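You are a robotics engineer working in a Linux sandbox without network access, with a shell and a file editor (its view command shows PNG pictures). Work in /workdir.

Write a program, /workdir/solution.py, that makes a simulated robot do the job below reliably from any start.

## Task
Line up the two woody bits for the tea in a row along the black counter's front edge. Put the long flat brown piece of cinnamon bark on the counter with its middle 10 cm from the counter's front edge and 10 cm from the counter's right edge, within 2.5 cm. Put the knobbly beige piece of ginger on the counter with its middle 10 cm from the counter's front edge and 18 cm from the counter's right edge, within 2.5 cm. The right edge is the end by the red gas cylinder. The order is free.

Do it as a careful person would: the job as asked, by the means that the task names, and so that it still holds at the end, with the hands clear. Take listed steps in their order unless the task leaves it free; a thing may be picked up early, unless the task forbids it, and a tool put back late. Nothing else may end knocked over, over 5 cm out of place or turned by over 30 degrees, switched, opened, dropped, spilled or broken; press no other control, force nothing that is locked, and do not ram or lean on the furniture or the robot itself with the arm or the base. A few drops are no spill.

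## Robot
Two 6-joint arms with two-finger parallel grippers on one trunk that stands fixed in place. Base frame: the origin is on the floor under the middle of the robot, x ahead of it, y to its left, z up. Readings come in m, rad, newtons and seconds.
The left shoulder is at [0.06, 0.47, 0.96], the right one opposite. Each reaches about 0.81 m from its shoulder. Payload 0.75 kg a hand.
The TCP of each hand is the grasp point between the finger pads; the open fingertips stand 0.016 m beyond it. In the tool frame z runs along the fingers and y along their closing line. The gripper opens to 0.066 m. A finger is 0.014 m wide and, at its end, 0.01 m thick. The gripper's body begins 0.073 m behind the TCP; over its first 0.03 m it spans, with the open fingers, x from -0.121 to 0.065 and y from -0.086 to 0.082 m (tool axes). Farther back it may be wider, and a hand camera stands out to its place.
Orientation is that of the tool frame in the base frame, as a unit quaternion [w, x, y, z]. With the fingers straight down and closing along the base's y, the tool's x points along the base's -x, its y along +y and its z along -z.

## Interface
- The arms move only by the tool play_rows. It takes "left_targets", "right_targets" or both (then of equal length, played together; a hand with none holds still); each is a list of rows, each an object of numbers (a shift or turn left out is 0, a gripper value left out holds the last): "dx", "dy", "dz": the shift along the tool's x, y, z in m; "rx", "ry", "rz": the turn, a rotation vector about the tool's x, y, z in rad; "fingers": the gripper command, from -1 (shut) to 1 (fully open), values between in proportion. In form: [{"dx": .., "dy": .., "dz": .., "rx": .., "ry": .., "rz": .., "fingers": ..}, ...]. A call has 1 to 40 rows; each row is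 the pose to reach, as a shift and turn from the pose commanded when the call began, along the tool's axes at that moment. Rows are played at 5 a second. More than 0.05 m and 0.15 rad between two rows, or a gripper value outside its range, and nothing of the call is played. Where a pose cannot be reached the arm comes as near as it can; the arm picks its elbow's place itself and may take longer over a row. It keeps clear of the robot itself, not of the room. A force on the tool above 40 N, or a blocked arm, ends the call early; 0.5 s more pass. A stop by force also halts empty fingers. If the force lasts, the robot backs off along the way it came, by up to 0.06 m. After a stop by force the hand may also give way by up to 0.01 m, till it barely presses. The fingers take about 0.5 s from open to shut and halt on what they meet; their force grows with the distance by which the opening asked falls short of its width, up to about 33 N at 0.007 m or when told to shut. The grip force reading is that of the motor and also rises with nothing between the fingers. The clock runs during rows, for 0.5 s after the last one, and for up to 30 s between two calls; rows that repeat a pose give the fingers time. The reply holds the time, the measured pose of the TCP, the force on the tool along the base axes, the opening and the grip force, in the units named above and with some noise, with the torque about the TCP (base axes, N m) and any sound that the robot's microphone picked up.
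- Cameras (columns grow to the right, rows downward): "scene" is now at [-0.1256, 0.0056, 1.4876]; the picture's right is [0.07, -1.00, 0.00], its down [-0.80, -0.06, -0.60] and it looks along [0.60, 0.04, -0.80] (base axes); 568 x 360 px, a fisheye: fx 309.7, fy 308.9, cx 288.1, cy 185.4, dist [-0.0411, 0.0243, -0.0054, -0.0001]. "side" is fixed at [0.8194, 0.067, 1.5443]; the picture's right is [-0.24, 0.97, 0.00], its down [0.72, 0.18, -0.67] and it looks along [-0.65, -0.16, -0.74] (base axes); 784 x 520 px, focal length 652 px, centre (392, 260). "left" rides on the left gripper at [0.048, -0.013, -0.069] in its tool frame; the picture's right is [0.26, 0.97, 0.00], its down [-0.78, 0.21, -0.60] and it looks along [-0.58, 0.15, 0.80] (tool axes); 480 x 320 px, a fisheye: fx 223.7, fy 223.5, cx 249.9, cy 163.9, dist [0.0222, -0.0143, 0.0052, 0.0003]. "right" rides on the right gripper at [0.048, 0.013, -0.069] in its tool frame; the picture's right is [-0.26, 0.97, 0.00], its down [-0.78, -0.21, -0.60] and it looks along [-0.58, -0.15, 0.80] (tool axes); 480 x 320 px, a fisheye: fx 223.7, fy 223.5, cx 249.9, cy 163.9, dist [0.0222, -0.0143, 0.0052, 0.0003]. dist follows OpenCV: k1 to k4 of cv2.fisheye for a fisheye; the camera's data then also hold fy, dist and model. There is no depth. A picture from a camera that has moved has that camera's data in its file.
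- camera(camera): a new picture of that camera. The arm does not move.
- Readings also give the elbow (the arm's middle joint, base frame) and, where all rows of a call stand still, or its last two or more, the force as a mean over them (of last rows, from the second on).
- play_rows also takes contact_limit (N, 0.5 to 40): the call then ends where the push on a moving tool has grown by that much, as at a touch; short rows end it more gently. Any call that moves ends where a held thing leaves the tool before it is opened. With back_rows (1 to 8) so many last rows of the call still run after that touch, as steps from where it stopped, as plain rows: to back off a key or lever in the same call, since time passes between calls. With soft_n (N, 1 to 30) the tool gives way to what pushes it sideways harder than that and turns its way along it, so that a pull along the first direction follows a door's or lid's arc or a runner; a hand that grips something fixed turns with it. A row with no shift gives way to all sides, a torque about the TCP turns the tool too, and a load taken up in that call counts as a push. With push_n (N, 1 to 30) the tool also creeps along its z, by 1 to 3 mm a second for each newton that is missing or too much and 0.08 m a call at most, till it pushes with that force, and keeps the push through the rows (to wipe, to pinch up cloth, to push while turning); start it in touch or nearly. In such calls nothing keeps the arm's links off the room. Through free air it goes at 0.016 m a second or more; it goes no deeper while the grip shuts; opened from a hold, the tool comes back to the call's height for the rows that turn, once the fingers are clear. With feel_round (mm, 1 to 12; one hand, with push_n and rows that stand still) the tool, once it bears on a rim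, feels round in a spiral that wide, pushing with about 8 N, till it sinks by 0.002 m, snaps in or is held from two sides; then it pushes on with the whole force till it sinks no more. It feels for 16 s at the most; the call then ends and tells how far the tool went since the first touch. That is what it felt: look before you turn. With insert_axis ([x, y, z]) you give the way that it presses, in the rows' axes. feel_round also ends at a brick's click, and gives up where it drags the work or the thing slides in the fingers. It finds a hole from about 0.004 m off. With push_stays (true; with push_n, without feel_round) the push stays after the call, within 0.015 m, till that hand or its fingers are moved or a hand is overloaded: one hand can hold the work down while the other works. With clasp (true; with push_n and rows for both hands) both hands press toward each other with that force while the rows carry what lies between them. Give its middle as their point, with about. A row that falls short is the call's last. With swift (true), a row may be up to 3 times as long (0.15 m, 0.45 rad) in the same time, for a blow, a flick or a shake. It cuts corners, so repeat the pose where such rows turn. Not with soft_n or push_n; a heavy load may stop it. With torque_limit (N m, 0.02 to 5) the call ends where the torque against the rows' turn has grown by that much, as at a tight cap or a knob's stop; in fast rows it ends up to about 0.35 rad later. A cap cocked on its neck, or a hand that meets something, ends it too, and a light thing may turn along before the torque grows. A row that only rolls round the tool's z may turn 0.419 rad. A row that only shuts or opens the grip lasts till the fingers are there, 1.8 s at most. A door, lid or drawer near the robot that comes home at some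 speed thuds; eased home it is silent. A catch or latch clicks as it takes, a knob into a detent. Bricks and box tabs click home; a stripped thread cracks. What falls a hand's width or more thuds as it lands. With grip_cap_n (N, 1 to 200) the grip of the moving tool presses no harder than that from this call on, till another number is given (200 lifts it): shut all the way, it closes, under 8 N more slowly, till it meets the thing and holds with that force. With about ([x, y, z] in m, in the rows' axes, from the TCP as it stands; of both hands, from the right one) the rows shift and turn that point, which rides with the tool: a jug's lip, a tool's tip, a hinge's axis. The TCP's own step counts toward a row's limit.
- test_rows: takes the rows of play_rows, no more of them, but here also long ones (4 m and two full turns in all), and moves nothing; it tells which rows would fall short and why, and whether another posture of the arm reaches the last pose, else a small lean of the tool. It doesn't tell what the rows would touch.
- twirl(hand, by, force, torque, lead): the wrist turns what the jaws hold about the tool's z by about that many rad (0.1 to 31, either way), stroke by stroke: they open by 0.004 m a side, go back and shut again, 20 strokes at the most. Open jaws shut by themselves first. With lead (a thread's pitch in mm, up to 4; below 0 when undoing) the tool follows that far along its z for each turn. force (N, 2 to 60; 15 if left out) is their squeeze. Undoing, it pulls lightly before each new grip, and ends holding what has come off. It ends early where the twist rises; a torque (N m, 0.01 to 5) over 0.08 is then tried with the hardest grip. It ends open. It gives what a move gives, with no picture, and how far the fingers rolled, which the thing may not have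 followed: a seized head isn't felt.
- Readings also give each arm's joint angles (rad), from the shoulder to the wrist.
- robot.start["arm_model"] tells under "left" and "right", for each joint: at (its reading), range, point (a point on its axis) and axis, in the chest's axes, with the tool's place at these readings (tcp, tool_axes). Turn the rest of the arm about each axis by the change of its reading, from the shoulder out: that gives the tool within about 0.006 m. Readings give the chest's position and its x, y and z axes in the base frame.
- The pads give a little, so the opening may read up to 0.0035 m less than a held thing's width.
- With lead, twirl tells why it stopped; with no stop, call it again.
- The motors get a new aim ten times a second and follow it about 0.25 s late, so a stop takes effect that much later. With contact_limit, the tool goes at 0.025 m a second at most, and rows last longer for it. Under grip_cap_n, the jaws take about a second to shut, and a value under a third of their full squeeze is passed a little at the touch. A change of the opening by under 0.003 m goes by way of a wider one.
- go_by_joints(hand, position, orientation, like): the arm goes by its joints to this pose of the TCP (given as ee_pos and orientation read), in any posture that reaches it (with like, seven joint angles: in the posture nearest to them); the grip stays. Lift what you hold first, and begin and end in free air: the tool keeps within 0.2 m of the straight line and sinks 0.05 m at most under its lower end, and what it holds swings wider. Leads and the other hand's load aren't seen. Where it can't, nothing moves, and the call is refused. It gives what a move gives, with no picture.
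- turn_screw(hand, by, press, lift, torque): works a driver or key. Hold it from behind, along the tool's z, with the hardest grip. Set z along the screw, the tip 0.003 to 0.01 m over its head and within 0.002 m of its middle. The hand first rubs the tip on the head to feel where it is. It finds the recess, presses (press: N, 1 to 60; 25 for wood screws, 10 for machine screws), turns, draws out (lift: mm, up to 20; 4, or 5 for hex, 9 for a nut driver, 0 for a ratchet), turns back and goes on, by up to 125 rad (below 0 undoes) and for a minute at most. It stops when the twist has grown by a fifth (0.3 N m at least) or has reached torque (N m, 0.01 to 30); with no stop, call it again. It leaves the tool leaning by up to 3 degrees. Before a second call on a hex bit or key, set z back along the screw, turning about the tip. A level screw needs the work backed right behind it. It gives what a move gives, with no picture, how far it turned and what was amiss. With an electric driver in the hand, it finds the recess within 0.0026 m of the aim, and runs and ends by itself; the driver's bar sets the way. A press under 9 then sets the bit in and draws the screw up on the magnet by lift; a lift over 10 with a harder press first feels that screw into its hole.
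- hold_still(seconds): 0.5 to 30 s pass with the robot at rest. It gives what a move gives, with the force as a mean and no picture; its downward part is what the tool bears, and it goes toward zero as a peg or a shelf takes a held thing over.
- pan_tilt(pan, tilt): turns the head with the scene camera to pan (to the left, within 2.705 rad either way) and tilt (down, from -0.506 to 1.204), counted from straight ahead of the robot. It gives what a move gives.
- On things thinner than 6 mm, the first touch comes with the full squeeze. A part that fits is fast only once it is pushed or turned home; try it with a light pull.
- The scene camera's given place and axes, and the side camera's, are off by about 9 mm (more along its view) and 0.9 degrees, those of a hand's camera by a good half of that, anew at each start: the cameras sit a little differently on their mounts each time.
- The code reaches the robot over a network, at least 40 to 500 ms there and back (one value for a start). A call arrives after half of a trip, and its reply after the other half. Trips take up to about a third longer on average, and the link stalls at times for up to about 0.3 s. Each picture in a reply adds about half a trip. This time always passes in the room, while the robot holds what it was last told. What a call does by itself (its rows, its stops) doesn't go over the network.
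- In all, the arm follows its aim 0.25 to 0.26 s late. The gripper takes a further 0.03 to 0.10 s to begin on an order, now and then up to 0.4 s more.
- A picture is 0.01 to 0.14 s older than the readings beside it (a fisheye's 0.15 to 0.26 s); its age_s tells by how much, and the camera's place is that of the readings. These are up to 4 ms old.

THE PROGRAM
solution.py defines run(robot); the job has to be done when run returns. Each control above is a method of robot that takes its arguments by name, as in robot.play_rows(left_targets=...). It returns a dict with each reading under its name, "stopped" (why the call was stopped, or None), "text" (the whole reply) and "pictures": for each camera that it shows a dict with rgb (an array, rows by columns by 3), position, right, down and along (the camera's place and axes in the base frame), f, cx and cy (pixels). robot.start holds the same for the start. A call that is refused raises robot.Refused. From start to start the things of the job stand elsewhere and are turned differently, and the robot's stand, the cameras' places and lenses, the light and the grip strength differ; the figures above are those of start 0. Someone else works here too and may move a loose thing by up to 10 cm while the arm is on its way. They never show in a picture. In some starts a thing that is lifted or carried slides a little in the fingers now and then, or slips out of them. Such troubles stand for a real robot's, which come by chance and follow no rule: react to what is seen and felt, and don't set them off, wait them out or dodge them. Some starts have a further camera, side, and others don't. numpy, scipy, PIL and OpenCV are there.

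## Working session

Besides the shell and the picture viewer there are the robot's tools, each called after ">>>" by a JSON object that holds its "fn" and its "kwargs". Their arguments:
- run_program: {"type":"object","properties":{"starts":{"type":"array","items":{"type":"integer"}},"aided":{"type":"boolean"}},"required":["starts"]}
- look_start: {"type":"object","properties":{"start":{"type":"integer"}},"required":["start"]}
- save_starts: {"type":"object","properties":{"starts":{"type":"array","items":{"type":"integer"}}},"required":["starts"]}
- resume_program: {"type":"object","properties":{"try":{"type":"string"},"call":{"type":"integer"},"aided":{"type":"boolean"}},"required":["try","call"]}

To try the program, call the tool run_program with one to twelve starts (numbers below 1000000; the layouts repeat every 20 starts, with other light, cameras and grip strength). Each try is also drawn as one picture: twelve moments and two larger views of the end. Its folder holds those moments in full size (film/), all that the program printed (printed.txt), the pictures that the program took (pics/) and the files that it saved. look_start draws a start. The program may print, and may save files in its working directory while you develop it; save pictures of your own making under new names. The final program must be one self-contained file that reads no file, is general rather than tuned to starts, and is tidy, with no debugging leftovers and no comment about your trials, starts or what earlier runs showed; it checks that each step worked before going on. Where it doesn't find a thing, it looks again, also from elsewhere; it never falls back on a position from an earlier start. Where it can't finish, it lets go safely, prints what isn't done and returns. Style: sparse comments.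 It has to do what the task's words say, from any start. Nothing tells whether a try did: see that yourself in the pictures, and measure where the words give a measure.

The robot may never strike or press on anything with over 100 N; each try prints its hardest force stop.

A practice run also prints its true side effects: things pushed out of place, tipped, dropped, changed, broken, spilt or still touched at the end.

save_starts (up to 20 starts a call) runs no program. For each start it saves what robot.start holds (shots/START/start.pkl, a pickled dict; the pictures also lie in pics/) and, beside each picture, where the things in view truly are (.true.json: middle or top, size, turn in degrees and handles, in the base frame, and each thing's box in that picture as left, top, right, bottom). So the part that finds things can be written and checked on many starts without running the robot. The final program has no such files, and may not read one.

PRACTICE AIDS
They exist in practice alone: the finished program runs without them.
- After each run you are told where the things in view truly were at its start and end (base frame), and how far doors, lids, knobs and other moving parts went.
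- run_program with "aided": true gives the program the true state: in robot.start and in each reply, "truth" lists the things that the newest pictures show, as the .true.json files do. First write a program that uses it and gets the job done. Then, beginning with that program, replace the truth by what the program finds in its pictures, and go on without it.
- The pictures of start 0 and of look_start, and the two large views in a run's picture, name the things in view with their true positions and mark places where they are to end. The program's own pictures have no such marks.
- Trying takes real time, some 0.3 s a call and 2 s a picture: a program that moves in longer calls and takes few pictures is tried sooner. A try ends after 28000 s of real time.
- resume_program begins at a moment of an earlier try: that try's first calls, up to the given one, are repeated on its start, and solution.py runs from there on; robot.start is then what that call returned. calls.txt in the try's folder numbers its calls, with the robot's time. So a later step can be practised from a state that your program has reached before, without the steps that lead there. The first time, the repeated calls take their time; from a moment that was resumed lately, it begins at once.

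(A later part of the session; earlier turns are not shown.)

```bash
cd /workdir/dev; ls; cat build.sh; wc -l p*.py; cat p1_head.py p2_see.py
```

```text
a1.py
a10.py
a2.py
a3.py
a4.py
a5.py
a6.py
a7.py
a8.py
a9.py
build.sh
e1.py
e2.py
e3.py
e4.py
geo.py
lib0.py
mont.py
p1_head.py
p2_see.py
p3_plan.py
p4_arm.py
p5_job.py
p9_dev.py
show.py
cd /workdir/dev; cat p1_head.py p2_see.py p3_plan.py p4_arm.py p5_job.py p9_dev.py > ../solution.py
   59 p1_head.py
  205 p2_see.py
   98 p3_plan.py
  110 p4_arm.py
  180 p5_job.py
   21 p9_dev.py
  673 total
"""Line up the cinnamon bark and the ginger along the counter's front edge."""
from dataclasses import dataclass
from itertools import product

import cv2
import numpy as np
from scipy import ndimage
from scipy.optimize import least_squares
from scipy.spatial.transform import Rotation

COUNTER_Z = 0.85
SLAB = 0.018          # depth of the counter's front face
BURNER_Z = 0.955
TIP = 0.016           # fingertips beyond the TCP
JAWS = 0.066
WRIST = 0.216         # wrist centre behind the fingertips
REACH = 0.592         # shoulder to wrist centre, short of a straight elbow
GRIP_N = 8
CARRY = 0.03
MARGIN = 0.012        # least room between the hand and other things
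AIM, TOLERANCE = 0.013, 0.025
UP = np.array([0.0, 0.0, 1.0])
FINGERS_DOWN = Rotation.from_euler("y", np.pi)


@dataclass(frozen=True)
class Piece:
    name: str
    goal: tuple       # from the front edge, from the right edge
    size: tuple
    hue: tuple        # range of (G - B) / (R - B)
    lengths: tuple    # ranges of its outline in a picture
    widths: tuple
    seen_at: float    # height of that outline

    @property
    def flat(self):
        return self.size[2] < 0.006


CINNAMON = Piece("cinnamon", (0.10, 0.10), (0.042, 0.009, 0.003), (0.15, 0.52), (0.030, 0.056), (0.003, 0.018), 0.003)
GINGER = Piece("ginger", (0.10, 0.18), (0.027, 0.021, 0.014), (0.48, 0.9), (0.016, 0.042), (0.011, 0.032), 0.009)
PIECES = (CINNAMON, GINGER)


class Trouble(Exception):
    """A step did not work."""


def above(xy, height):
    return np.array([xy[0], xy[1], COUNTER_Z + height])


def direction(angle):
    return np.array([np.cos(angle), np.sin(angle)])


def wrap(angle, period=2 * np.pi):
    return (angle + period / 2) % period - period / 2


# ---------------------------------------------------------------- seeing

class View:
    """A fisheye picture and its camera."""

    def __init__(self, picture):
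        self.rgb = np.asarray(picture["rgb"], np.float32)
        self.origin = np.array(picture["position"], float)
        self.axes = np.array([picture["right"], picture["down"], picture["along"]], float)
        self.focal = np.array([picture["f"], picture.get("fy", picture["f"])])
        self.centre = np.array([picture["cx"], picture["cy"]])
        self.dist = np.array(picture.get("dist", np.zeros(4)), float)

    def _stretch(self, angle):
        return 1 + sum(k * angle ** (2 * i + 2) for i, k in enumerate(self.dist))

    def project(self, points):
        local = (np.asarray(points) - self.origin) @ self.axes.T
        radius = np.hypot(local[..., 0], local[..., 1]) + 1e-12
        angle = np.arctan2(radius, local[..., 2])
        scale = angle * self._stretch(angle) / radius
        return self.centre + self.focal * local[..., :2] * scale[..., None]

    def ray(self, pixel):
        flat = (np.asarray(pixel, float) - self.centre) / self.focal
        radius = angle = np.linalg.norm(flat) + 1e-12
        for _ in range(8):
            angle = radius / self._stretch(angle)
        return np.append(np.sin(angle) * flat / radius, np.cos(angle)) @ self.axes


class Plan:
    """A view laid onto a level plane (rows along x, columns along y)."""

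    def __init__(self, view, low, high, z, step):
        self.step = step
        self.xy = np.stack(np.meshgrid(np.arange(low[0], high[0], step),
                                       np.arange(low[1], high[1], step), indexing="ij"), -1)
        uv = view.project(np.dstack([self.xy, np.full(self.xy.shape[:2], z)])).astype(np.float32)
        rgb = cv2.remap(cv2.GaussianBlur(view.rgb, (0, 0), 0.6), uv[..., 0], uv[..., 1], cv2.INTER_LINEAR)
        size = np.array(view.rgb.shape[1::-1])
        self.seen = np.all((uv > 1) & (uv < size - 2), -1)
        self.grey = rgb.mean(-1)
        self.tint = rgb[..., :2] - rgb[..., 2:]

    def own_tint(self, region):
        """R - B and G - B, less what the stone and its glare have at the same brightness."""
        grey, tint = self.grey[region][::5], self.tint[region][::5]
        basis = np.column_stack([np.ones_like(grey), grey])
        miss = tint - np.median(tint, 0)
        for softness in (20, 12, 8, 6, 6):
            weighted = basis.T / (1 + (miss ** 2).sum(1) / softness ** 2) ** 2
            fit = np.linalg.solve(weighted @ basis + np.diag([1e-3, 30 * weighted[0].sum()]), weighted @ tint)
            miss = tint - basis @ fit
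        return self.tint - fit[0] - self.grey[..., None] * fit[1]


@dataclass
class Sighting:
    xy: np.ndarray
    yaw: float
    length: float
    width: float
    hue: float
    strength: float


def warm_spots(plan, region, reach=0.045):
    """Small spots that are redder than the stone around them."""
    region = region & plan.seen
    if region.sum() < 500:
        return []
    tint = plan.own_tint(region)
    warm = np.where(region, np.maximum(tint[..., 0], 0), 0).astype(np.float32)
    side = int(reach / plan.step) | 1
    relief = warm - cv2.morphologyEx(warm, cv2.MORPH_OPEN, np.ones((side, side), np.uint8))
    left = cv2.GaussianBlur(relief, (0, 0), 0.0015 / plan.step)
    rim = max(2, int(0.004 / plan.step))
    spots = []
    for _ in range(12):
        peak = np.unravel_index(left.argmax(), left.shape)
        level = left[peak]
        if level < 8:
            break
        mask = None
        for _ in range(3):
            labels = ndimage.label(relief > min(0.5 * level, 0.99 * relief[peak]))[0]
            mask = labels == labels[peak]
            level = np.percentile(relief[mask], 60)
        mask = ndimage.binary_fill_holes(mask)
        distance = cv2.distanceTransform((~mask).astype(np.uint8), cv2.DIST_L2, 3)
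        fresh = left[mask].min() >= 0
        left[distance <= rim] = -1
        ring = (distance > rim) & (distance <= 2 * rim)
        if not fresh or mask.sum() < 8 or not ring.any() or not plan.seen[distance <= 2].all():
            continue
        points = plan.xy[mask]
        spread, axes = np.linalg.eigh(np.cov(points.T))
        red, green = tint[mask].mean(0)
        spots.append(Sighting(points.mean(0), np.arctan2(axes[1, 1], axes[0, 1]),
                              np.sqrt(12 * spread[1]), np.sqrt(12 * max(spread[0], 0)),
                              green / max(red, 1),
                              np.median(warm[mask]) - np.percentile(warm[ring], 80)))
    return spots


def best_match(piece, spots):
    def fits(spot):
        ranges = ((spot.hue, piece.hue), (spot.length, piece.lengths), (spot.width, piece.widths))
        return (spot.strength > 7 and all(low <= value <= high for value, (low, high) in ranges)
                and (spot.length > 2.1 * spot.width) == piece.flat)
    return max(filter(fits, spots), key=lambda spot: spot.strength, default=None)


def finger_apex(view, guess, outward):
    """The pixel where the shut fingers end, against a lighter wall; None if unclear."""
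    grey = cv2.GaussianBlur(view.rgb.mean(-1), (0, 0), 0.8)
    offset = np.dstack(np.meshgrid(np.arange(grey.shape[1]), np.arange(grey.shape[0]))) - guess
    near = np.linalg.norm(offset, axis=-1) < 55
    wall, finger = np.median(grey[near & (offset @ outward > 10)]), np.percentile(grey[near], 5)
    dark = ndimage.binary_opening(near & (grey < (wall + finger) / 2), np.ones((2, 2)))
    if wall < 1.6 * finger or not dark.any():
        return None
    labels = ndimage.label(dark)[0]
    points = offset[labels == np.bincount(labels[dark]).argmax()]
    ahead = points @ outward
    apex = points[ahead > ahead.max() - 1.5].mean(0)
    return guess + apex if np.linalg.norm(apex) < 35 else None


def strongest_line(edge, along, across, slopes):
    """The line across = offset + slope * along that gathers most of `edge` (along x across)."""
    rows = np.arange(len(along))
    step = across[1] - across[0]
    best = (-np.inf, 0.0, 0.0)
    for slope in slopes:
        columns = np.arange(len(across))[None] + (slope * (along - along.mean()) / step)[:, None]
        score = ndimage.map_coordinates(edge, [np.broadcast_to(rows[:, None], columns.shape), columns],
                                        order=1).mean(0)
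        k = score.argmax()
        if score[k] > best[0]:
            best = (score[k], across[k] - slope * along.mean(), slope)
    return best


class Counter:
    """The counter's front right corner, from its outline against the cabinet and the cylinder."""

    def __init__(self, view):
        plan = Plan(view, (0.08, -0.40), (0.62, 0.45), COUNTER_Z, 0.001)
        xs, ys = plan.xy[:, 0, 0], plan.xy[0, :, 1]
        redness = np.clip(plan.tint[..., 0] / (plan.grey + 15), 0, 0.9)
        inside = ndimage.minimum_filter(plan.seen, 15)
        to_front, to_right = (-ndimage.gaussian_filter(redness, 2.5, order=order) * inside
                              for order in ((1, 0), (0, 1)))

        span, depth = (ys > -0.10) & (ys < 0.35), xs < 0.42
        firm, front, slope = strongest_line(to_front[depth][:, span].T[::3], ys[span][::3], xs[depth],
                                            np.arange(-0.2, 0.2, 0.004))
        start = front - 0.2 * slope
        span, depth = (xs > start + 0.02) & (xs < start + 0.2), ys < 0.1
        firm_too, right, lean = strongest_line(to_right[span][:, depth][::2], xs[span][::2], ys[depth],
                                               np.arange(-0.03, 0.031, 0.005) - slope)
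        if min(firm, firm_too) < 0.008:
            raise Trouble("the counter's edges are not to be seen")
        # What shows against the cabinet is the lower edge of the slab's face.
        front += (front - view.origin[0]) * SLAB / (view.origin[2] - COUNTER_Z)
        self.corner = np.linalg.solve([[1, -slope], [-lean, 1]], [front, right])
        turn = -np.arctan(slope)
        self.axes = np.array([[np.cos(turn), np.sin(turn)], [-np.sin(turn), np.cos(turn)]])

    def inward(self, xy):
        """Distances from the front edge and from the right edge."""
        return (np.asarray(xy) - self.corner) @ self.axes.T

    def point(self, inward):
        return self.corner + np.asarray(inward) @ self.axes


class Stove:
    """Boxes round the gas stove, which is found by its right brass burner."""

    PARTS = np.array([[-0.181, -0.170, 0.180, 0.440, 0.945],    # body: x, y from; x, y to; top
                      [-0.192, -0.005, -0.170, 0.040, 0.925],   # knobs
                      [-0.185, 0.265, -0.160, 0.310, 0.925],
                      [-0.095, -0.095, 0.110, 0.370, 0.975]])   # pan supports

    def __init__(self, view, counter):
        plan = Plan(view, counter.point((0.2, 0.15)), counter.point((0.55, 0.75)), BURNER_Z, 0.002)
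        brass = np.minimum(plan.tint[..., 0], 1.6 * plan.tint[..., 1]) / (plan.grey + 20)
        score = ndimage.gaussian_filter(brass, 7) - ndimage.median_filter(brass[::4, ::4], 17).repeat(4, 0).repeat(4, 1)[
            :len(brass), :brass.shape[1]]
        in_tray = ndimage.uniform_filter(plan.grey, 61) > 0.9 * np.median(plan.grey)
        core = ndimage.binary_opening((score > 0.5 * (score * in_tray).max()) & (score > 0.1), iterations=10)
        labels, count = ndimage.label(core)
        if not count:
            raise Trouble("the stove is not to be seen")
        burner = min((plan.xy[labels == k].mean(0) for k in range(1, count + 1)), key=lambda xy: xy[1])
        self.burner = counter.inward(burner)
        self.boxes = self.PARTS + np.append(np.tile(self.burner, 2), 0)

    def hides(self, inward):
        return np.all(inward > self.boxes[0, :2] + 0.012, -1)
```

```bash
cd /workdir/dev; cat p3_plan.py p4_arm.py
```

```text
# ---------------------------------------------------------------- planning

def hand_rotation(heading, lean):
    """Fingers down, leaning out towards `heading`, and closing across it."""
    return Rotation.from_euler("ZY", [heading, -lean]) * FINGERS_DOWN


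def hand_outline(opening):
    """Points on the fingers, rail, camera and bracket, in tool axes from the fingertips."""
    points = []
    for back in np.linspace(0, 0.085, 10):
        half, outer = min(0.007 + 0.4 * back, 0.034), opening / 2 + min(0.01 + 0.33 * back, 0.03)
        points += product((-half, 0, half), (-outer, -opening / 2, opening / 2, outer), [-back])
    points += product(np.linspace(-0.04, 0.04, 5), np.linspace(-0.082, 0.082, 12), (-0.089, -0.11))
    points += product((0.048, 0.065), (-0.022, 0, 0.022), (-0.075, -0.095))
    points += product((-0.07, -0.095, -0.121), (-0.025, 0, 0.025), [-0.112])
    return np.array(points)


@dataclass
class Grasp:
    arm: "Arm"
    heading: float
    lean: float
    span: float       # the piece's size between the fingers
    opening: float


class Layout:
    """What stands on the counter, in the head camera's coordinates."""

    def __init__(self, counter, stove):
        self.counter, self.stove = counter, stove
        self.found = {}

    def goal(self, piece):
        return self.counter.point(piece.goal)

    def miss(self, piece):
        return np.linalg.norm(self.found[piece].xy - self.goal(piece))

    def others(self, piece):
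        return {other: seen for other, seen in self.found.items() if other is not piece}

    def room(self, piece, xy, rot, outline):
        """Distance from the hand, with its tips on the counter at `xy`, to the stove and the other piece."""
        boxes = list(self.stove.boxes)
        for other, seen in self.others(piece).items():
            middle = self.counter.inward(seen.xy)
            half = np.maximum(np.abs(self.counter.axes @ direction(seen.yaw)) * other.size[0], other.size[1]) / 2
            boxes.append([*(middle - half), *(middle + half), COUNTER_Z + other.size[2]])
        boxes = np.array(boxes)[:, None]
        points = above(xy, 0) + rot.apply(outline)
        flat = self.counter.inward(points[:, :2])
        gaps = np.dstack([np.maximum(boxes[..., :2] - flat, flat - boxes[..., 2:4]), points[:, 2] - boxes[..., 4]])
        return (np.linalg.norm(np.maximum(gaps, 0), axis=-1) + np.minimum(gaps.max(-1), 0)).min()

    def grasps(self, piece, arms, target):
        """Ways to take the piece, the best first."""
        seen = self.found[piece]
        ranked = []
        for arm, turn, lean in product(arms, range(0, 360, 10), (0, 5, 10, 15, 20, 25)):
            askew = abs(wrap(turn, 90))
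            endwise = abs(wrap(turn, 180)) > 45
            if piece.flat and askew > 10:
                continue
            span = piece.size[0 if endwise else 1]
            grasp = Grasp(arm, wrap(seen.yaw + np.radians(turn)), np.radians(lean), span, min(span + 0.024, 0.062))
            rot = hand_rotation(grasp.heading, grasp.lean)
            if not (arm.reaches(above(seen.xy, 0.08), rot)
                    and arm.reaches(above(seen.xy - 0.025 * direction(grasp.heading), 0.13), rot)):
                continue
            room = self.room(piece, seen.xy, rot, hand_outline(grasp.opening))
            if room < 0:
                continue
            if piece.flat:
                cost = 0.15 * lean + 0.15 * askew + 1.5 * endwise
            else:
                cost = 0.03 * lean + 0.02 * askew + 0.4 * endwise
            cost += 800 * max(MARGIN - room, 0) + 30 * max(2.5 * MARGIN - room, 0)
            cost += 0.3 * abs(arm.twist(above(seen.xy, 0), rot))
            cost += 4 * max(np.linalg.norm(target - arm.shoulder[:2]) - 0.55, 0)
            ranked.append((cost, grasp))
        return [grasp for _, grasp in sorted(ranked, key=lambda entry: entry[0])]

    def release(self, piece, grasp, target):
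        """The hand's rotation at `target`, tipping the piece as little as may be; None if out of reach."""
        outline = hand_outline(grasp.opening)
        ranked = []
        for turn, tip in product(range(-90, 91, 10), range(0, 25, 3)):
            rot = hand_rotation(grasp.heading + np.radians(turn), grasp.lean + np.radians(tip))
            if grasp.arm.reaches(above(target, CARRY + 0.02), rot):
                room = self.room(piece, target, rot, outline)
                if room > 0:
                    ranked.append((0.2 * tip + 0.01 * abs(turn) + 300 * max(2 * MARGIN - room, 0), rot))
        return min(ranked, key=lambda entry: entry[0])[1] if ranked else None


# ---------------------------------------------------------------- moving

class Arm:
    """One arm, steered by the point between its fingertips."""

    def __init__(self, robot, side):
        self.robot, self.side = robot, side
        self.shoulder = np.add(robot.start["chest position"], robot.start["arm_model"][side]["point"][1])
        self.camera_shift = np.zeros(3)
        self.tilt = Rotation.identity()    # from the hand's rotation as read to the true one
        self.parked = False
        self._read(robot.start)

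    def _read(self, reply):
        self.rot = Rotation.from_quat(np.roll(reply[self.side + "_orientation"], -1))
        self.tip = np.array(reply[self.side + "_ee_pos"]) + self.rot.apply([0, 0, TIP])
        self.width = reply[self.side + "_width"]
        self.stopped = reply["stopped"]

    def twist(self, tip, rot):
        out = tip - rot.apply([0, 0, WRIST]) - self.shoulder
        ahead = rot.apply([-1, 0, 0])
        return wrap(np.arctan2(ahead[1], ahead[0]) - np.arctan2(out[1], out[0]))

    def reaches(self, tip, rot):
        stretch = np.linalg.norm(tip - rot.apply([0, 0, WRIST]) - self.shoulder)
        return 0.22 < stretch < REACH and abs(self.twist(tip, rot)) < 2.0

    def play(self, rows, **options):
        self._read(self.robot.play_rows(**{self.side + "_targets": rows}, **options))

    def _rows(self, tip, rot, step):
        shift = self.rot.inv().apply(tip - self.tip)
        turn = np.zeros(3) if rot is None else (self.rot.inv() * self.tilt.inv() * rot).as_rotvec()
        count = int(min(max(np.linalg.norm(shift) / step, np.linalg.norm(turn) / 0.12) + 1, 39))
        rows = []
        for share in np.arange(1, count + 1) / count:
            swing = np.array([0, 0, TIP]) - Rotation.from_rotvec(turn * share).apply([0, 0, TIP])
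            values = np.concatenate([shift * share + swing, turn * share])
            rows.append(dict(zip(("dx", "dy", "dz", "rx", "ry", "rz"), map(float, values))))
        return rows + rows[-1:]

    def move(self, tip, rot=None, step=0.03, within=0.02):
        """Go straight to a pose, and again if friction left the hand short of it."""
        self.parked = False
        for _ in range(3):
            self.play(self._rows(tip, rot, step))
            if self.stopped:
                raise Trouble(f"the {self.side} arm {self.stopped}")
            if np.linalg.norm(tip - self.tip) < within:
                return
        if np.linalg.norm(tip - self.tip) > 0.02:
            raise Trouble(f"the {self.side} arm does not get to its place")

    def rise(self, height, rot=None):
        if self.tip[2] < COUNTER_Z + height:
            self.move(above(self.tip, height), rot, step=0.015, within=0.006)

    def touch_down(self, xy):
        """Lower the fingertips until they rest on the counter."""
        for _ in range(4):
            self.play(self._rows(above(xy, -0.016), None, 0.002), contact_limit=5)
            if self.stopped and self.tip[2] < COUNTER_Z + 0.016:
                return
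        raise Trouble(f"the {self.side} hand does not find the counter")

    def press(self, force):
        self.play([{"dx": 0.0}] * 6, push_n=force)

    def fingers(self, opening, **options):
        self.play([{"fingers": float(np.clip(2 * opening / JAWS - 1, -1, 1))}] * 3, **options)

    def look(self):
        view = View(self.robot.camera(camera=self.side)["pictures"][self.side])
        view.origin = self.tip + self.tilt.apply(view.origin + self.rot.apply(self.camera_shift) - self.tip)
        view.axes = self.tilt.apply(view.axes)
        return view

    def sight(self, piece, near, radius, floor=COUNTER_Z):
        """The piece as the hand's camera sees it, and the camera's place."""
        view = self.look()
        span = radius + 0.045
        plan = Plan(view, near - span, near + span, floor + piece.seen_at, 0.0007)
        spots = [spot for spot in warm_spots(plan, plan.seen) if np.linalg.norm(spot.xy - near) < radius]
        return best_match(piece, spots), view.origin

    def park(self):
        """Out of the head camera's view, with the fingers towards the back wall."""
        if self.parked:
            return
        if self.tip[2] < COUNTER_Z + 0.13:
            inward = self.shoulder[:2] - self.tip[:2]
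            self.rise(0.05)
            self.move(above(self.tip[:2] + 0.05 * inward, 0.14))
        self.move(np.array([0.41, 0.72 * self.shoulder[1], 1.11]), hand_rotation(0, np.radians(55)), step=0.04)
        self.parked = True

    def calibrate(self):
        """Place the hand's camera by where it sees the shut fingertips."""
        self.fingers(0)
        view = self.look()
        edge = self.tip + self.rot.apply([0.007, 0, 0])
        guess = view.project(edge)
        outward = view.project(edge + self.rot.apply([0, 0, 0.005])) - guess
        apex = finger_apex(view, guess, outward / np.linalg.norm(outward))
        if apex is not None:
            line = edge - view.origin
            self.camera_shift = self.rot.inv().apply(line - view.ray(apex) * np.linalg.norm(line))
```

```bash
cd /workdir/dev; cat p5_job.py p9_dev.py; cat show.py geo.py; ls ../runs
```

```text
# ---------------------------------------------------------------- the job

def fit_tilt(looks, z):
    """The turn of the hand that makes sightings from two heights agree, and the place they agree on."""
    def places(angles):
        turn = Rotation.from_rotvec([*angles, 0])
        found = []
        for tip, origin, xy in looks:
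            start, ray = tip + turn.apply(origin - tip), turn.apply(np.append(xy, z) - origin)
            found.append((start + ray * (z - start[2]) / ray[2])[:2])
        return found

    angles = least_squares(lambda a: 1000 * np.subtract(*places(a)), [0.0, 0.0]).x
    return Rotation.from_rotvec([*angles, 0]), places(angles)[1]


class Job:
    HEAD_POSES = ((0.05, 0.92), (-0.25, 1.05), (0.35, 0.85))

    def __init__(self, robot):
        self.robot = robot
        self.arms = (Arm(robot, "right"), Arm(robot, "left"))
        self.layout = None
        self.learned = {}    # (piece, side): where it came to lie, less where the hand's readings put it

    def survey(self):
        for arm in self.arms:
            arm.park()
        best = None
        for pan, tilt in self.HEAD_POSES:
            self.robot.pan_tilt(pan=pan, tilt=tilt)
            self.robot.hold_still(seconds=0.5)
            view = View(self.robot.camera(camera="scene")["pictures"]["scene"])
            try:
                counter = Counter(view)
                layout = Layout(counter, Stove(view, counter))
            except Trouble as trouble:
                print(trouble)
                continue
            for piece in PIECES:
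                plan = Plan(view, counter.corner - 0.05, counter.corner + (0.45, 0.7), COUNTER_Z + piece.seen_at, 0.0015)
                inward = counter.inward(plan.xy)
                region = (inward.min(-1) > 0.005) & (inward[..., 0] < 0.39) & ~layout.stove.hides(inward)
                seen = best_match(piece, warm_spots(plan, region))
                if seen:
                    layout.found[piece] = seen
            if best is None or len(layout.found) > len(best.found):
                best = layout
            if len(best.found) == len(PIECES):
                break
        if best is None:
            raise Trouble("the counter was not found")
        self.layout = best

    def sight(self, arm, piece, near, radius, floor=COUNTER_Z):
        seen, origin = arm.sight(piece, near, radius, floor)
        if seen is None:
            raise Trouble(f"the {piece.name} is not where it was")
        return seen, origin

    def line_up(self, piece, grasp):
        """Bring the level hand just over the piece; gives its place in the arm's readings."""
        arm, heading = grasp.arm, grasp.heading
        expected = self.layout.found[piece]
        xy, z = expected.xy, COUNTER_Z + piece.seen_at
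        back, heights, radius = 0.025, (0.13, 0.085), 0.065
        arm.fingers(max(grasp.opening, 0.045))
        arm.move(above(xy - back * direction(heading), 0.15), hand_rotation(heading, grasp.lean))
        for attempt in range(4):
            over = xy - back * direction(heading)
            looks = []
            for height in heights:
                arm.move(above(over, height), hand_rotation(heading, grasp.lean), step=0.02)
                seen, origin = self.sight(arm, piece, xy, radius)
                looks.append((arm.tip, origin, seen.xy))
                xy, radius, over = seen.xy, 0.02, arm.tip[:2]
            turn, xy = fit_tilt(looks, z)
            note('tilt', np.degrees(turn.as_rotvec()), xy, seen, arm.tip)
            if (turn * arm.tilt).magnitude() > 0.3 or np.linalg.norm(xy - expected.xy) > 0.05:
                raise Trouble(f"the {piece.name} has moved")
            arm.tilt = turn * arm.tilt
            if piece.flat:
                change = wrap(seen.yaw - expected.yaw, np.pi)
                if abs(change) > 0.35:
                    raise Trouble(f"the {piece.name} has turned")
                heading = grasp.heading + change
            if attempt and turn.magnitude() < 0.045:
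                break
            back, heights = 0.0, (0.075, 0.035)
        else:
            raise Trouble(f"the {arm.side} hand does not come level")
        arm.fingers(grasp.opening)
        arm.move(above(xy, piece.size[2] + 0.017), hand_rotation(heading, grasp.lean), step=0.01)
        return self.sight(arm, piece, xy, 0.015)[0].xy, heading

    def pick(self, piece, grasp):
        """Take the piece; gives its place in the arm's readings and its offset along the tool's x."""
        arm = grasp.arm
        xy, heading = self.line_up(piece, grasp)
        ahead = direction(heading)
        lead = 0.01 * grasp.lean if piece.flat else 0.0    # a leaning pad meets the counter with its rear corner
        for _ in range(3):
            arm.touch_down(xy + lead * ahead)
            seen = self.sight(arm, piece, xy, 0.02, floor=arm.tip[2] - 0.007 * grasp.lean)[0]
            xy = seen.xy
            off = xy + lead * ahead - arm.tip[:2]
            along, across = off @ ahead, off @ direction(heading + np.pi / 2)
            note('down', arm.tip, along, across, seen)
            slack = 0.007 if piece.flat and grasp.span < 0.02 else 0.004
            if abs(along) < slack and abs(across) < 0.005:
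                break
            arm.rise(piece.size[2] + 0.017)
        else:
            raise Trouble(f"the fingers do not come down round the {piece.name}")
        if piece.flat:
            arm.press(3)
            note('press', arm.tip)
        arm.fingers(0, grip_cap_n=GRIP_N)
        note('shut', arm.tip, arm.width)
        self.check_hold(piece, arm)
        return xy, along - lead

    @staticmethod
    def check_hold(piece, arm):
        if arm.width < 0.4 * piece.size[1]:
            raise Trouble(f"the {piece.name} is not in the fingers")

    def put(self, piece, target):
        layout = self.layout
        for grasp in layout.grasps(piece, self.arms, target)[:40]:
            rot = layout.release(piece, grasp, target)
            if rot is not None:
                break
        else:
            raise Trouble(f"there is no way to take the {piece.name}")
        arm, source = grasp.arm, layout.found[piece].xy
        note('grasp', piece.name, arm.side, np.degrees([grasp.heading, grasp.lean]), grasp.span, layout.room(piece, source, hand_rotation(grasp.heading, grasp.lean), hand_outline(grasp.opening)), np.degrees((rot * FINGERS_DOWN.inv()).as_euler('ZYX')))
        xy, along = self.pick(piece, grasp)
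        offset = xy - source
        ahead = rot.apply([-1, 0, 0])[:2]
        spot = target + offset - along * ahead / np.linalg.norm(ahead)
        arm.rise(CARRY)
        self.check_hold(piece, arm)
        lane = layout.counter.point((layout.counter.inward(target)[0], layout.counter.inward(source)[1]))
        if layout.counter.inward(source)[1] > layout.stove.boxes[0, 1]:
            arm.move(above(lane + offset, CARRY), step=0.015)
        arm.move(above(spot, CARRY), rot, step=0.015, within=0.008)
        self.check_hold(piece, arm)
        arm.move(above(spot, 0.018), rot, step=0.008)
        arm.touch_down(spot)
        self.check_hold(piece, arm)
        note('placed', arm.tip, spot, arm.width)
        self.let_go(arm)

    def let_go(self, arm):
        arm.fingers(arm.width + 0.006)
        arm.fingers(arm.width + 0.012)
        arm.rise(0.05)

    def run(self):
        for arm in self.arms:
            arm.park()
            arm.calibrate()
        for _ in range(10):
            self.survey()
            layout = self.layout
            note('survey', layout.counter.corner, layout.stove.burner, {p.name: (layout.counter.inward(s.xy), np.degrees(s.yaw)) for p, s in layout.found.items()})
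            todo = [piece for piece in layout.found if layout.miss(piece) > AIM]
            if not todo:
                return
            piece = todo[0]
            try:
                self.put(piece, layout.goal(piece))
            except Trouble as trouble:
                print(trouble)
                for arm in self.arms:
                    if not arm.parked:
                        self.let_go(arm)


np.set_printoptions(precision=4, suppress=True, linewidth=200)
NOTES = open('notes.txt', 'w')
def note(*a):
    a = [f"[{x.xy} yaw {np.degrees(x.yaw):.0f} {x.length*1e3:.0f}x{x.width*1e3:.0f} h{x.hue:.2f} s{x.strength:.0f}]" if isinstance(x, Sighting) else (round(float(x), 4) if isinstance(x, float) else x) for x in a]
    print(*a, file=NOTES, flush=True)
class Spy:
    def __init__(self, robot): self.r = robot; self.start = robot.start; self.Refused = robot.Refused; self.f = open('trace.txt', 'w'); self.n = 0
    def __getattr__(self, name):
        def call(**kw):
            r = getattr(self.r, name)(**kw); self.n += 1
            side = 'left' if 'left_targets' in kw else 'right' if 'right_targets' in kw else None
            if side:
                print(self.n, side, len(kw[side + '_targets']), {k: round(v, 4) for k, v in kw[side + '_targets'][-1].items()}, {k: v for k, v in kw.items() if 'targets' not in k}, '->', r[side + '_ee_pos'], r[side + '_wrist_force'], r[side + '_width'], r[side + '_gripper_force'], r['stopped'], [l for l in r['text'].split('\n') if 'sound' in l or 'heard' in l], file=self.f, flush=True)
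            else:
                print(self.n, name, kw, [(t['name'][:4], t['centre'], t['yaw'], t['tilt']) for t in r.get('truth', []) if 'piece' in t['name']], file=self.f, flush=True)
            return r
        return call
def run(robot):
    Job(Spy(robot)).run()
import sys,glob,os
from geo import *
d=sys.argv[1]; pat=sys.argv[2]; cols=int(sys.argv[3]); sc=float(sys.argv[4]) if len(sys.argv)>4 else 1
fs=sorted(f for q in pat.split(',') for f in glob.glob(f'/workdir/runs/{d}/pics/{q}.png'))
ims=[]
for f in fs:
    im=gam(cv2.imread(f)[:,:,::-1],0.7); im=cv2.resize(im,None,fx=sc,fy=sc,interpolation=cv2.INTER_AREA if sc<1 else cv2.INTER_CUBIC)
    cv2.putText(im,f.split('/')[-3][4:]+' '+os.path.basename(f)[:-4],(5,15),0,0.5,(0,255,0),1); ims.append(im)
H=max(i.shape[0] for i in ims);W=max(i.shape[1] for i in ims)
ims=[np.pad(i,((0,H-i.shape[0]),(0,W-i.shape[1]),(0,0))) for i in ims]
save('show',grid(ims,cols))
import pickle,json,glob,numpy as np,cv2
from scipy.spatial.transform import Rotation as Rot
def axes(p): return np.array([p['right'],p['down'],p['along']],float)
def project(p,P):
    c=(np.asarray(P,float)-np.asarray(p['position']))@axes(p).T
    if p.get('model')!='fisheye':
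        return np.stack([p['cx']+p['f']*c[...,0]/c[...,2],p['cy']+p['f']*c[...,1]/c[...,2]],-1)
    r=np.hypot(c[...,0],c[...,1])+1e-12; t=np.arctan2(r,c[...,2]); k=p['dist']
    d=t*(1+k[0]*t**2+k[1]*t**4+k[2]*t**6+k[3]*t**8)/r
    return np.stack([p['cx']+p['f']*d*c[...,0],p['cy']+p['fy']*d*c[...,1]],-1)
def rays(p,uv):
    uv=np.asarray(uv,float); x=(uv[...,0]-p['cx'])/p['f']; y=(uv[...,1]-p['cy'])/p.get('fy',p['f'])
    if p.get('model')!='fisheye':
        c=np.stack([x,y,np.ones_like(x)],-1); c/=np.linalg.norm(c,axis=-1,keepdims=True); return c@axes(p)
    d=np.hypot(x,y)+1e-12; t=d.copy(); k=p['dist']
    for _ in range(8): t=d/(1+k[0]*t**2+k[1]*t**4+k[2]*t**6+k[3]*t**8)
    return np.stack([np.sin(t)*x/d,np.sin(t)*y/d,np.cos(t)],-1)@axes(p)
def onplane(p,uv,z):
    r=rays(p,uv); o=np.asarray(p['position']); return o+r*((z-o[2])/r[...,2])[...,None]
def rect(p,x0,x1,y0,y1,z,res):
    X,Y=np.meshgrid(np.arange(x1,x0,-res),np.arange(y1,y0,-res),indexing='ij')
    uv=project(p,np.stack([X,Y,np.full_like(X,z)],-1)).astype(np.float32)
    return cv2.remap(p['rgb'],uv[...,0],uv[...,1],cv2.INTER_CUBIC)
def start(i): return pickle.load(open(f'/workdir/shots/{i}/start.pkl','rb'))
def truth(i,cam=None):
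    d={}
    for f in glob.glob(f'/workdir/shots/{i}/pics/000_{cam or "*"}.true.json'):
        for t in json.load(open(f))['things']: d[t['name']]=t
    return d
def corner(i):
    t=truth(i)['right counter end']['top']; return np.array([t[0]-0.2,t[1]-0.13])
def loadpic(f):
    p=json.load(open(f[:-4]+'.json')); p['rgb']=cv2.imread(f)[:,:,::-1].copy(); return p
def grid(ims,cols):
    ims=list(ims)
    while len(ims)%cols: ims.append(ims[0]*0)
    return np.vstack([np.hstack(ims[k:k+cols]) for k in range(0,len(ims),cols)])
def save(n,im): cv2.imwrite(f'/workdir/out/{n}.png',im[:,:,::-1])
def gam(im,g=0.6): return (255*(im/255.)**g).astype(np.uint8)
002_start9
003_start9
004_start17
005_start2
008_start2
008_start3
008_start8
009_start1
009_start13
009_start24
009_start30
009_start31
009_start7
```

```bash
cd /workdir/dev; bash build.sh; python -c "import sys; sys.path.insert(0,'/workdir'); import os; os.chdir('/tmp'); import solution"
```

```text
(no output)
```

>>> {"fn": "run_program", "kwargs": {"starts": [3,9,1], "aided": true}}

```text
start 3: the program ran to its end; ended at 224 s after 157 calls; force stops 0; side effects: none; picture: runs/010_start3/film.png
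truly, at the start (base frame, m): cinnamon bark piece middle [0.272, 0.02, 0.852], turned -70.0 degrees; right counter end top [0.4, -0.07, 0.85], turned -90.0 degrees; ginger piece middle [0.361, -0.039, 0.857], turned -2.0 degrees; right burner knob middle [0.387, 0.247, 0.906], turned to 0.0 degrees (shut 0.0, open 165.0); right pan support middle [0.565, 0.229, 0.953], turned -92.0 degrees; gas stove middle [0.559, 0.356, 0.906], turned -92.0 degrees
truly, at the end (base frame, m): cinnamon bark piece middle [0.298, -0.107, 0.852], turned -74.0 degrees; right counter end top [0.4, -0.07, 0.85], turned -90.0 degrees; ginger piece middle [0.298, -0.02, 0.857], turned -4.0 degrees; right burner knob middle [0.387, 0.247, 0.906], turned to 0.0 degrees (shut 0.0, open 165.0); gas stove middle [0.559, 0.356, 0.906], turned -92.0 degrees; right pan support middle [0.565, 0.229, 0.953], turned -92.0 degrees; left burner knob middle [0.395, 0.517, 0.906], turned to 0.0 degrees (shut 0.0, open 165.0); left pan support middle [0.573, 0.499, 0.953], turned -92.0 degrees; marble pestle middle [0.385, 0.69, 0.865], turned -134.0 degrees
truly, parts that move: right burner knob turns from 0 (shut) to 165 (open) degrees: 0 at the start, 0 to 0 on the way, 0 at the end; left burner knob turns from 0 (shut) to 165 (open) degrees: 0 at the start, 0 to 0 on the way, 0 at the end; right pantry cupboard door turns from 0 (shut) to 108 (open) degrees: 0 at the start, 0 to 0 on the way, 0 at the end
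the cinnamon is not in the fingers
the cinnamon is not in the fingers
the cinnamon is not in the fingers
the right hand does not find the counter

start 9: the program ran to its end; ended at 200 s after 128 calls; force stops 0; side effects: none; picture: runs/010_start9/film.png
truly, at the start (base frame, m): cinnamon bark piece middle [0.291, 0.169, 0.852], turned -70.0 degrees; right counter end top [0.4, -0.02, 0.85], turned -90.0 degrees; ginger piece middle [0.422, -0.092, 0.857], turned -71.0 degrees; right burner knob middle [0.387, 0.297, 0.906], turned to 0.0 degrees (shut 0.0, open 165.0); right pan support middle [0.565, 0.279, 0.953], turned -92.0 degrees; gas stove middle [0.559, 0.406, 0.906], turned -92.0 degrees; left burner knob middle [0.395, 0.567, 0.906], turned to 0.0 degrees (shut 0.0, open 165.0); gas hose middle [0.679, -0.188, 0.743]
truly, at the end (base frame, m): cinnamon bark piece middle [0.291, -0.062, 0.852], turned -69.0 degrees; right counter end top [0.4, -0.02, 0.85], turned -90.0 degrees; ginger piece middle [0.296, 0.021, 0.857], turned -49.0 degrees; right burner knob middle [0.387, 0.297, 0.906], turned to 0.0 degrees (shut 0.0, open 165.0); right pan support middle [0.565, 0.279, 0.953], turned -92.0 degrees; gas stove middle [0.559, 0.406, 0.906], turned -92.0 degrees; left burner knob middle [0.395, 0.567, 0.906], turned to 0.0 degrees (shut 0.0, open 165.0); left pan support middle [0.573, 0.549, 0.953], turned -92.0 degrees
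truly, parts that move: right burner knob turns from 0 (shut) to 165 (open) degrees: 0 at the start, 0 to 0 on the way, 0 at the end; left burner knob turns from 0 (shut) to 165 (open) degrees: 0 at the start, 0 to 0 on the way, 0 at the end; right pantry cupboard door turns from 0 (shut) to 108 (open) degrees: 0 at the start, 0 to 0 on the way, 0 at the end; gas regulator switch turns from 0 (shut) to 90 (open) degrees: 90 at the start, 90 to 90 on the way, 90 at the end
the right hand does not find the counter
the right hand does not find the counter

start 1: the program ran to its end; ended at 106 s after 74 calls; force stops 0; side effects: none; picture: runs/010_start1/film.png
truly, at the start (base frame, m): cinnamon bark piece middle [0.339, 0.185, 0.852], turned -70.0 degrees; right counter end top [0.4, -0.02, 0.85], turned -90.0 degrees; ginger piece middle [0.411, 0.021, 0.857], turned 129.0 degrees; right burner knob middle [0.387, 0.297, 0.906], turned to 0.0 degrees (shut 0.0, open 165.0); right pan support middle [0.565, 0.279, 0.953], turned -92.0 degrees; gas stove middle [0.559, 0.406, 0.906], turned -92.0 degrees; left burner knob middle [0.395, 0.566, 0.906], turned to 0.0 degrees (shut 0.0, open 165.0); left pan support middle [0.573, 0.549, 0.953], turned -92.0 degrees; gas hose middle [0.679, -0.189, 0.743]
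truly, at the end (base frame, m): cinnamon bark piece middle [0.295, -0.055, 0.852], turned -76.0 degrees; right counter end top [0.4, -0.02, 0.85], turned -90.0 degrees; ginger piece middle [0.305, 0.032, 0.857], turned 82.0 degrees; right burner knob middle [0.387, 0.297, 0.906], turned to 0.0 degrees (shut 0.0, open 165.0); right pan support middle [0.565, 0.279, 0.953], turned -92.0 degrees; gas stove middle [0.559, 0.406, 0.906], turned -92.0 degrees; left burner knob middle [0.395, 0.566, 0.906], turned to 0.0 degrees (shut 0.0, open 165.0); left pan support middle [0.573, 0.549, 0.953], turned -92.0 degrees
truly, parts that move: right burner knob turns from 0 (shut) to 165 (open) degrees: 0 at the start, 0 to 0 on the way, 0 at the end; left burner knob turns from 0 (shut) to 165 (open) degrees: 0 at the start, 0 to 0 on the way, 0 at the end; right pantry cupboard door turns from 0 (shut) to 108 (open) degrees: 0 at the start, 0 to 0 on the way, 0 at the end
the left hand does not find the counter
the right arm stopped in row 9 (right hand): the held thing left the tool; the commanded pose is now the measured one
```

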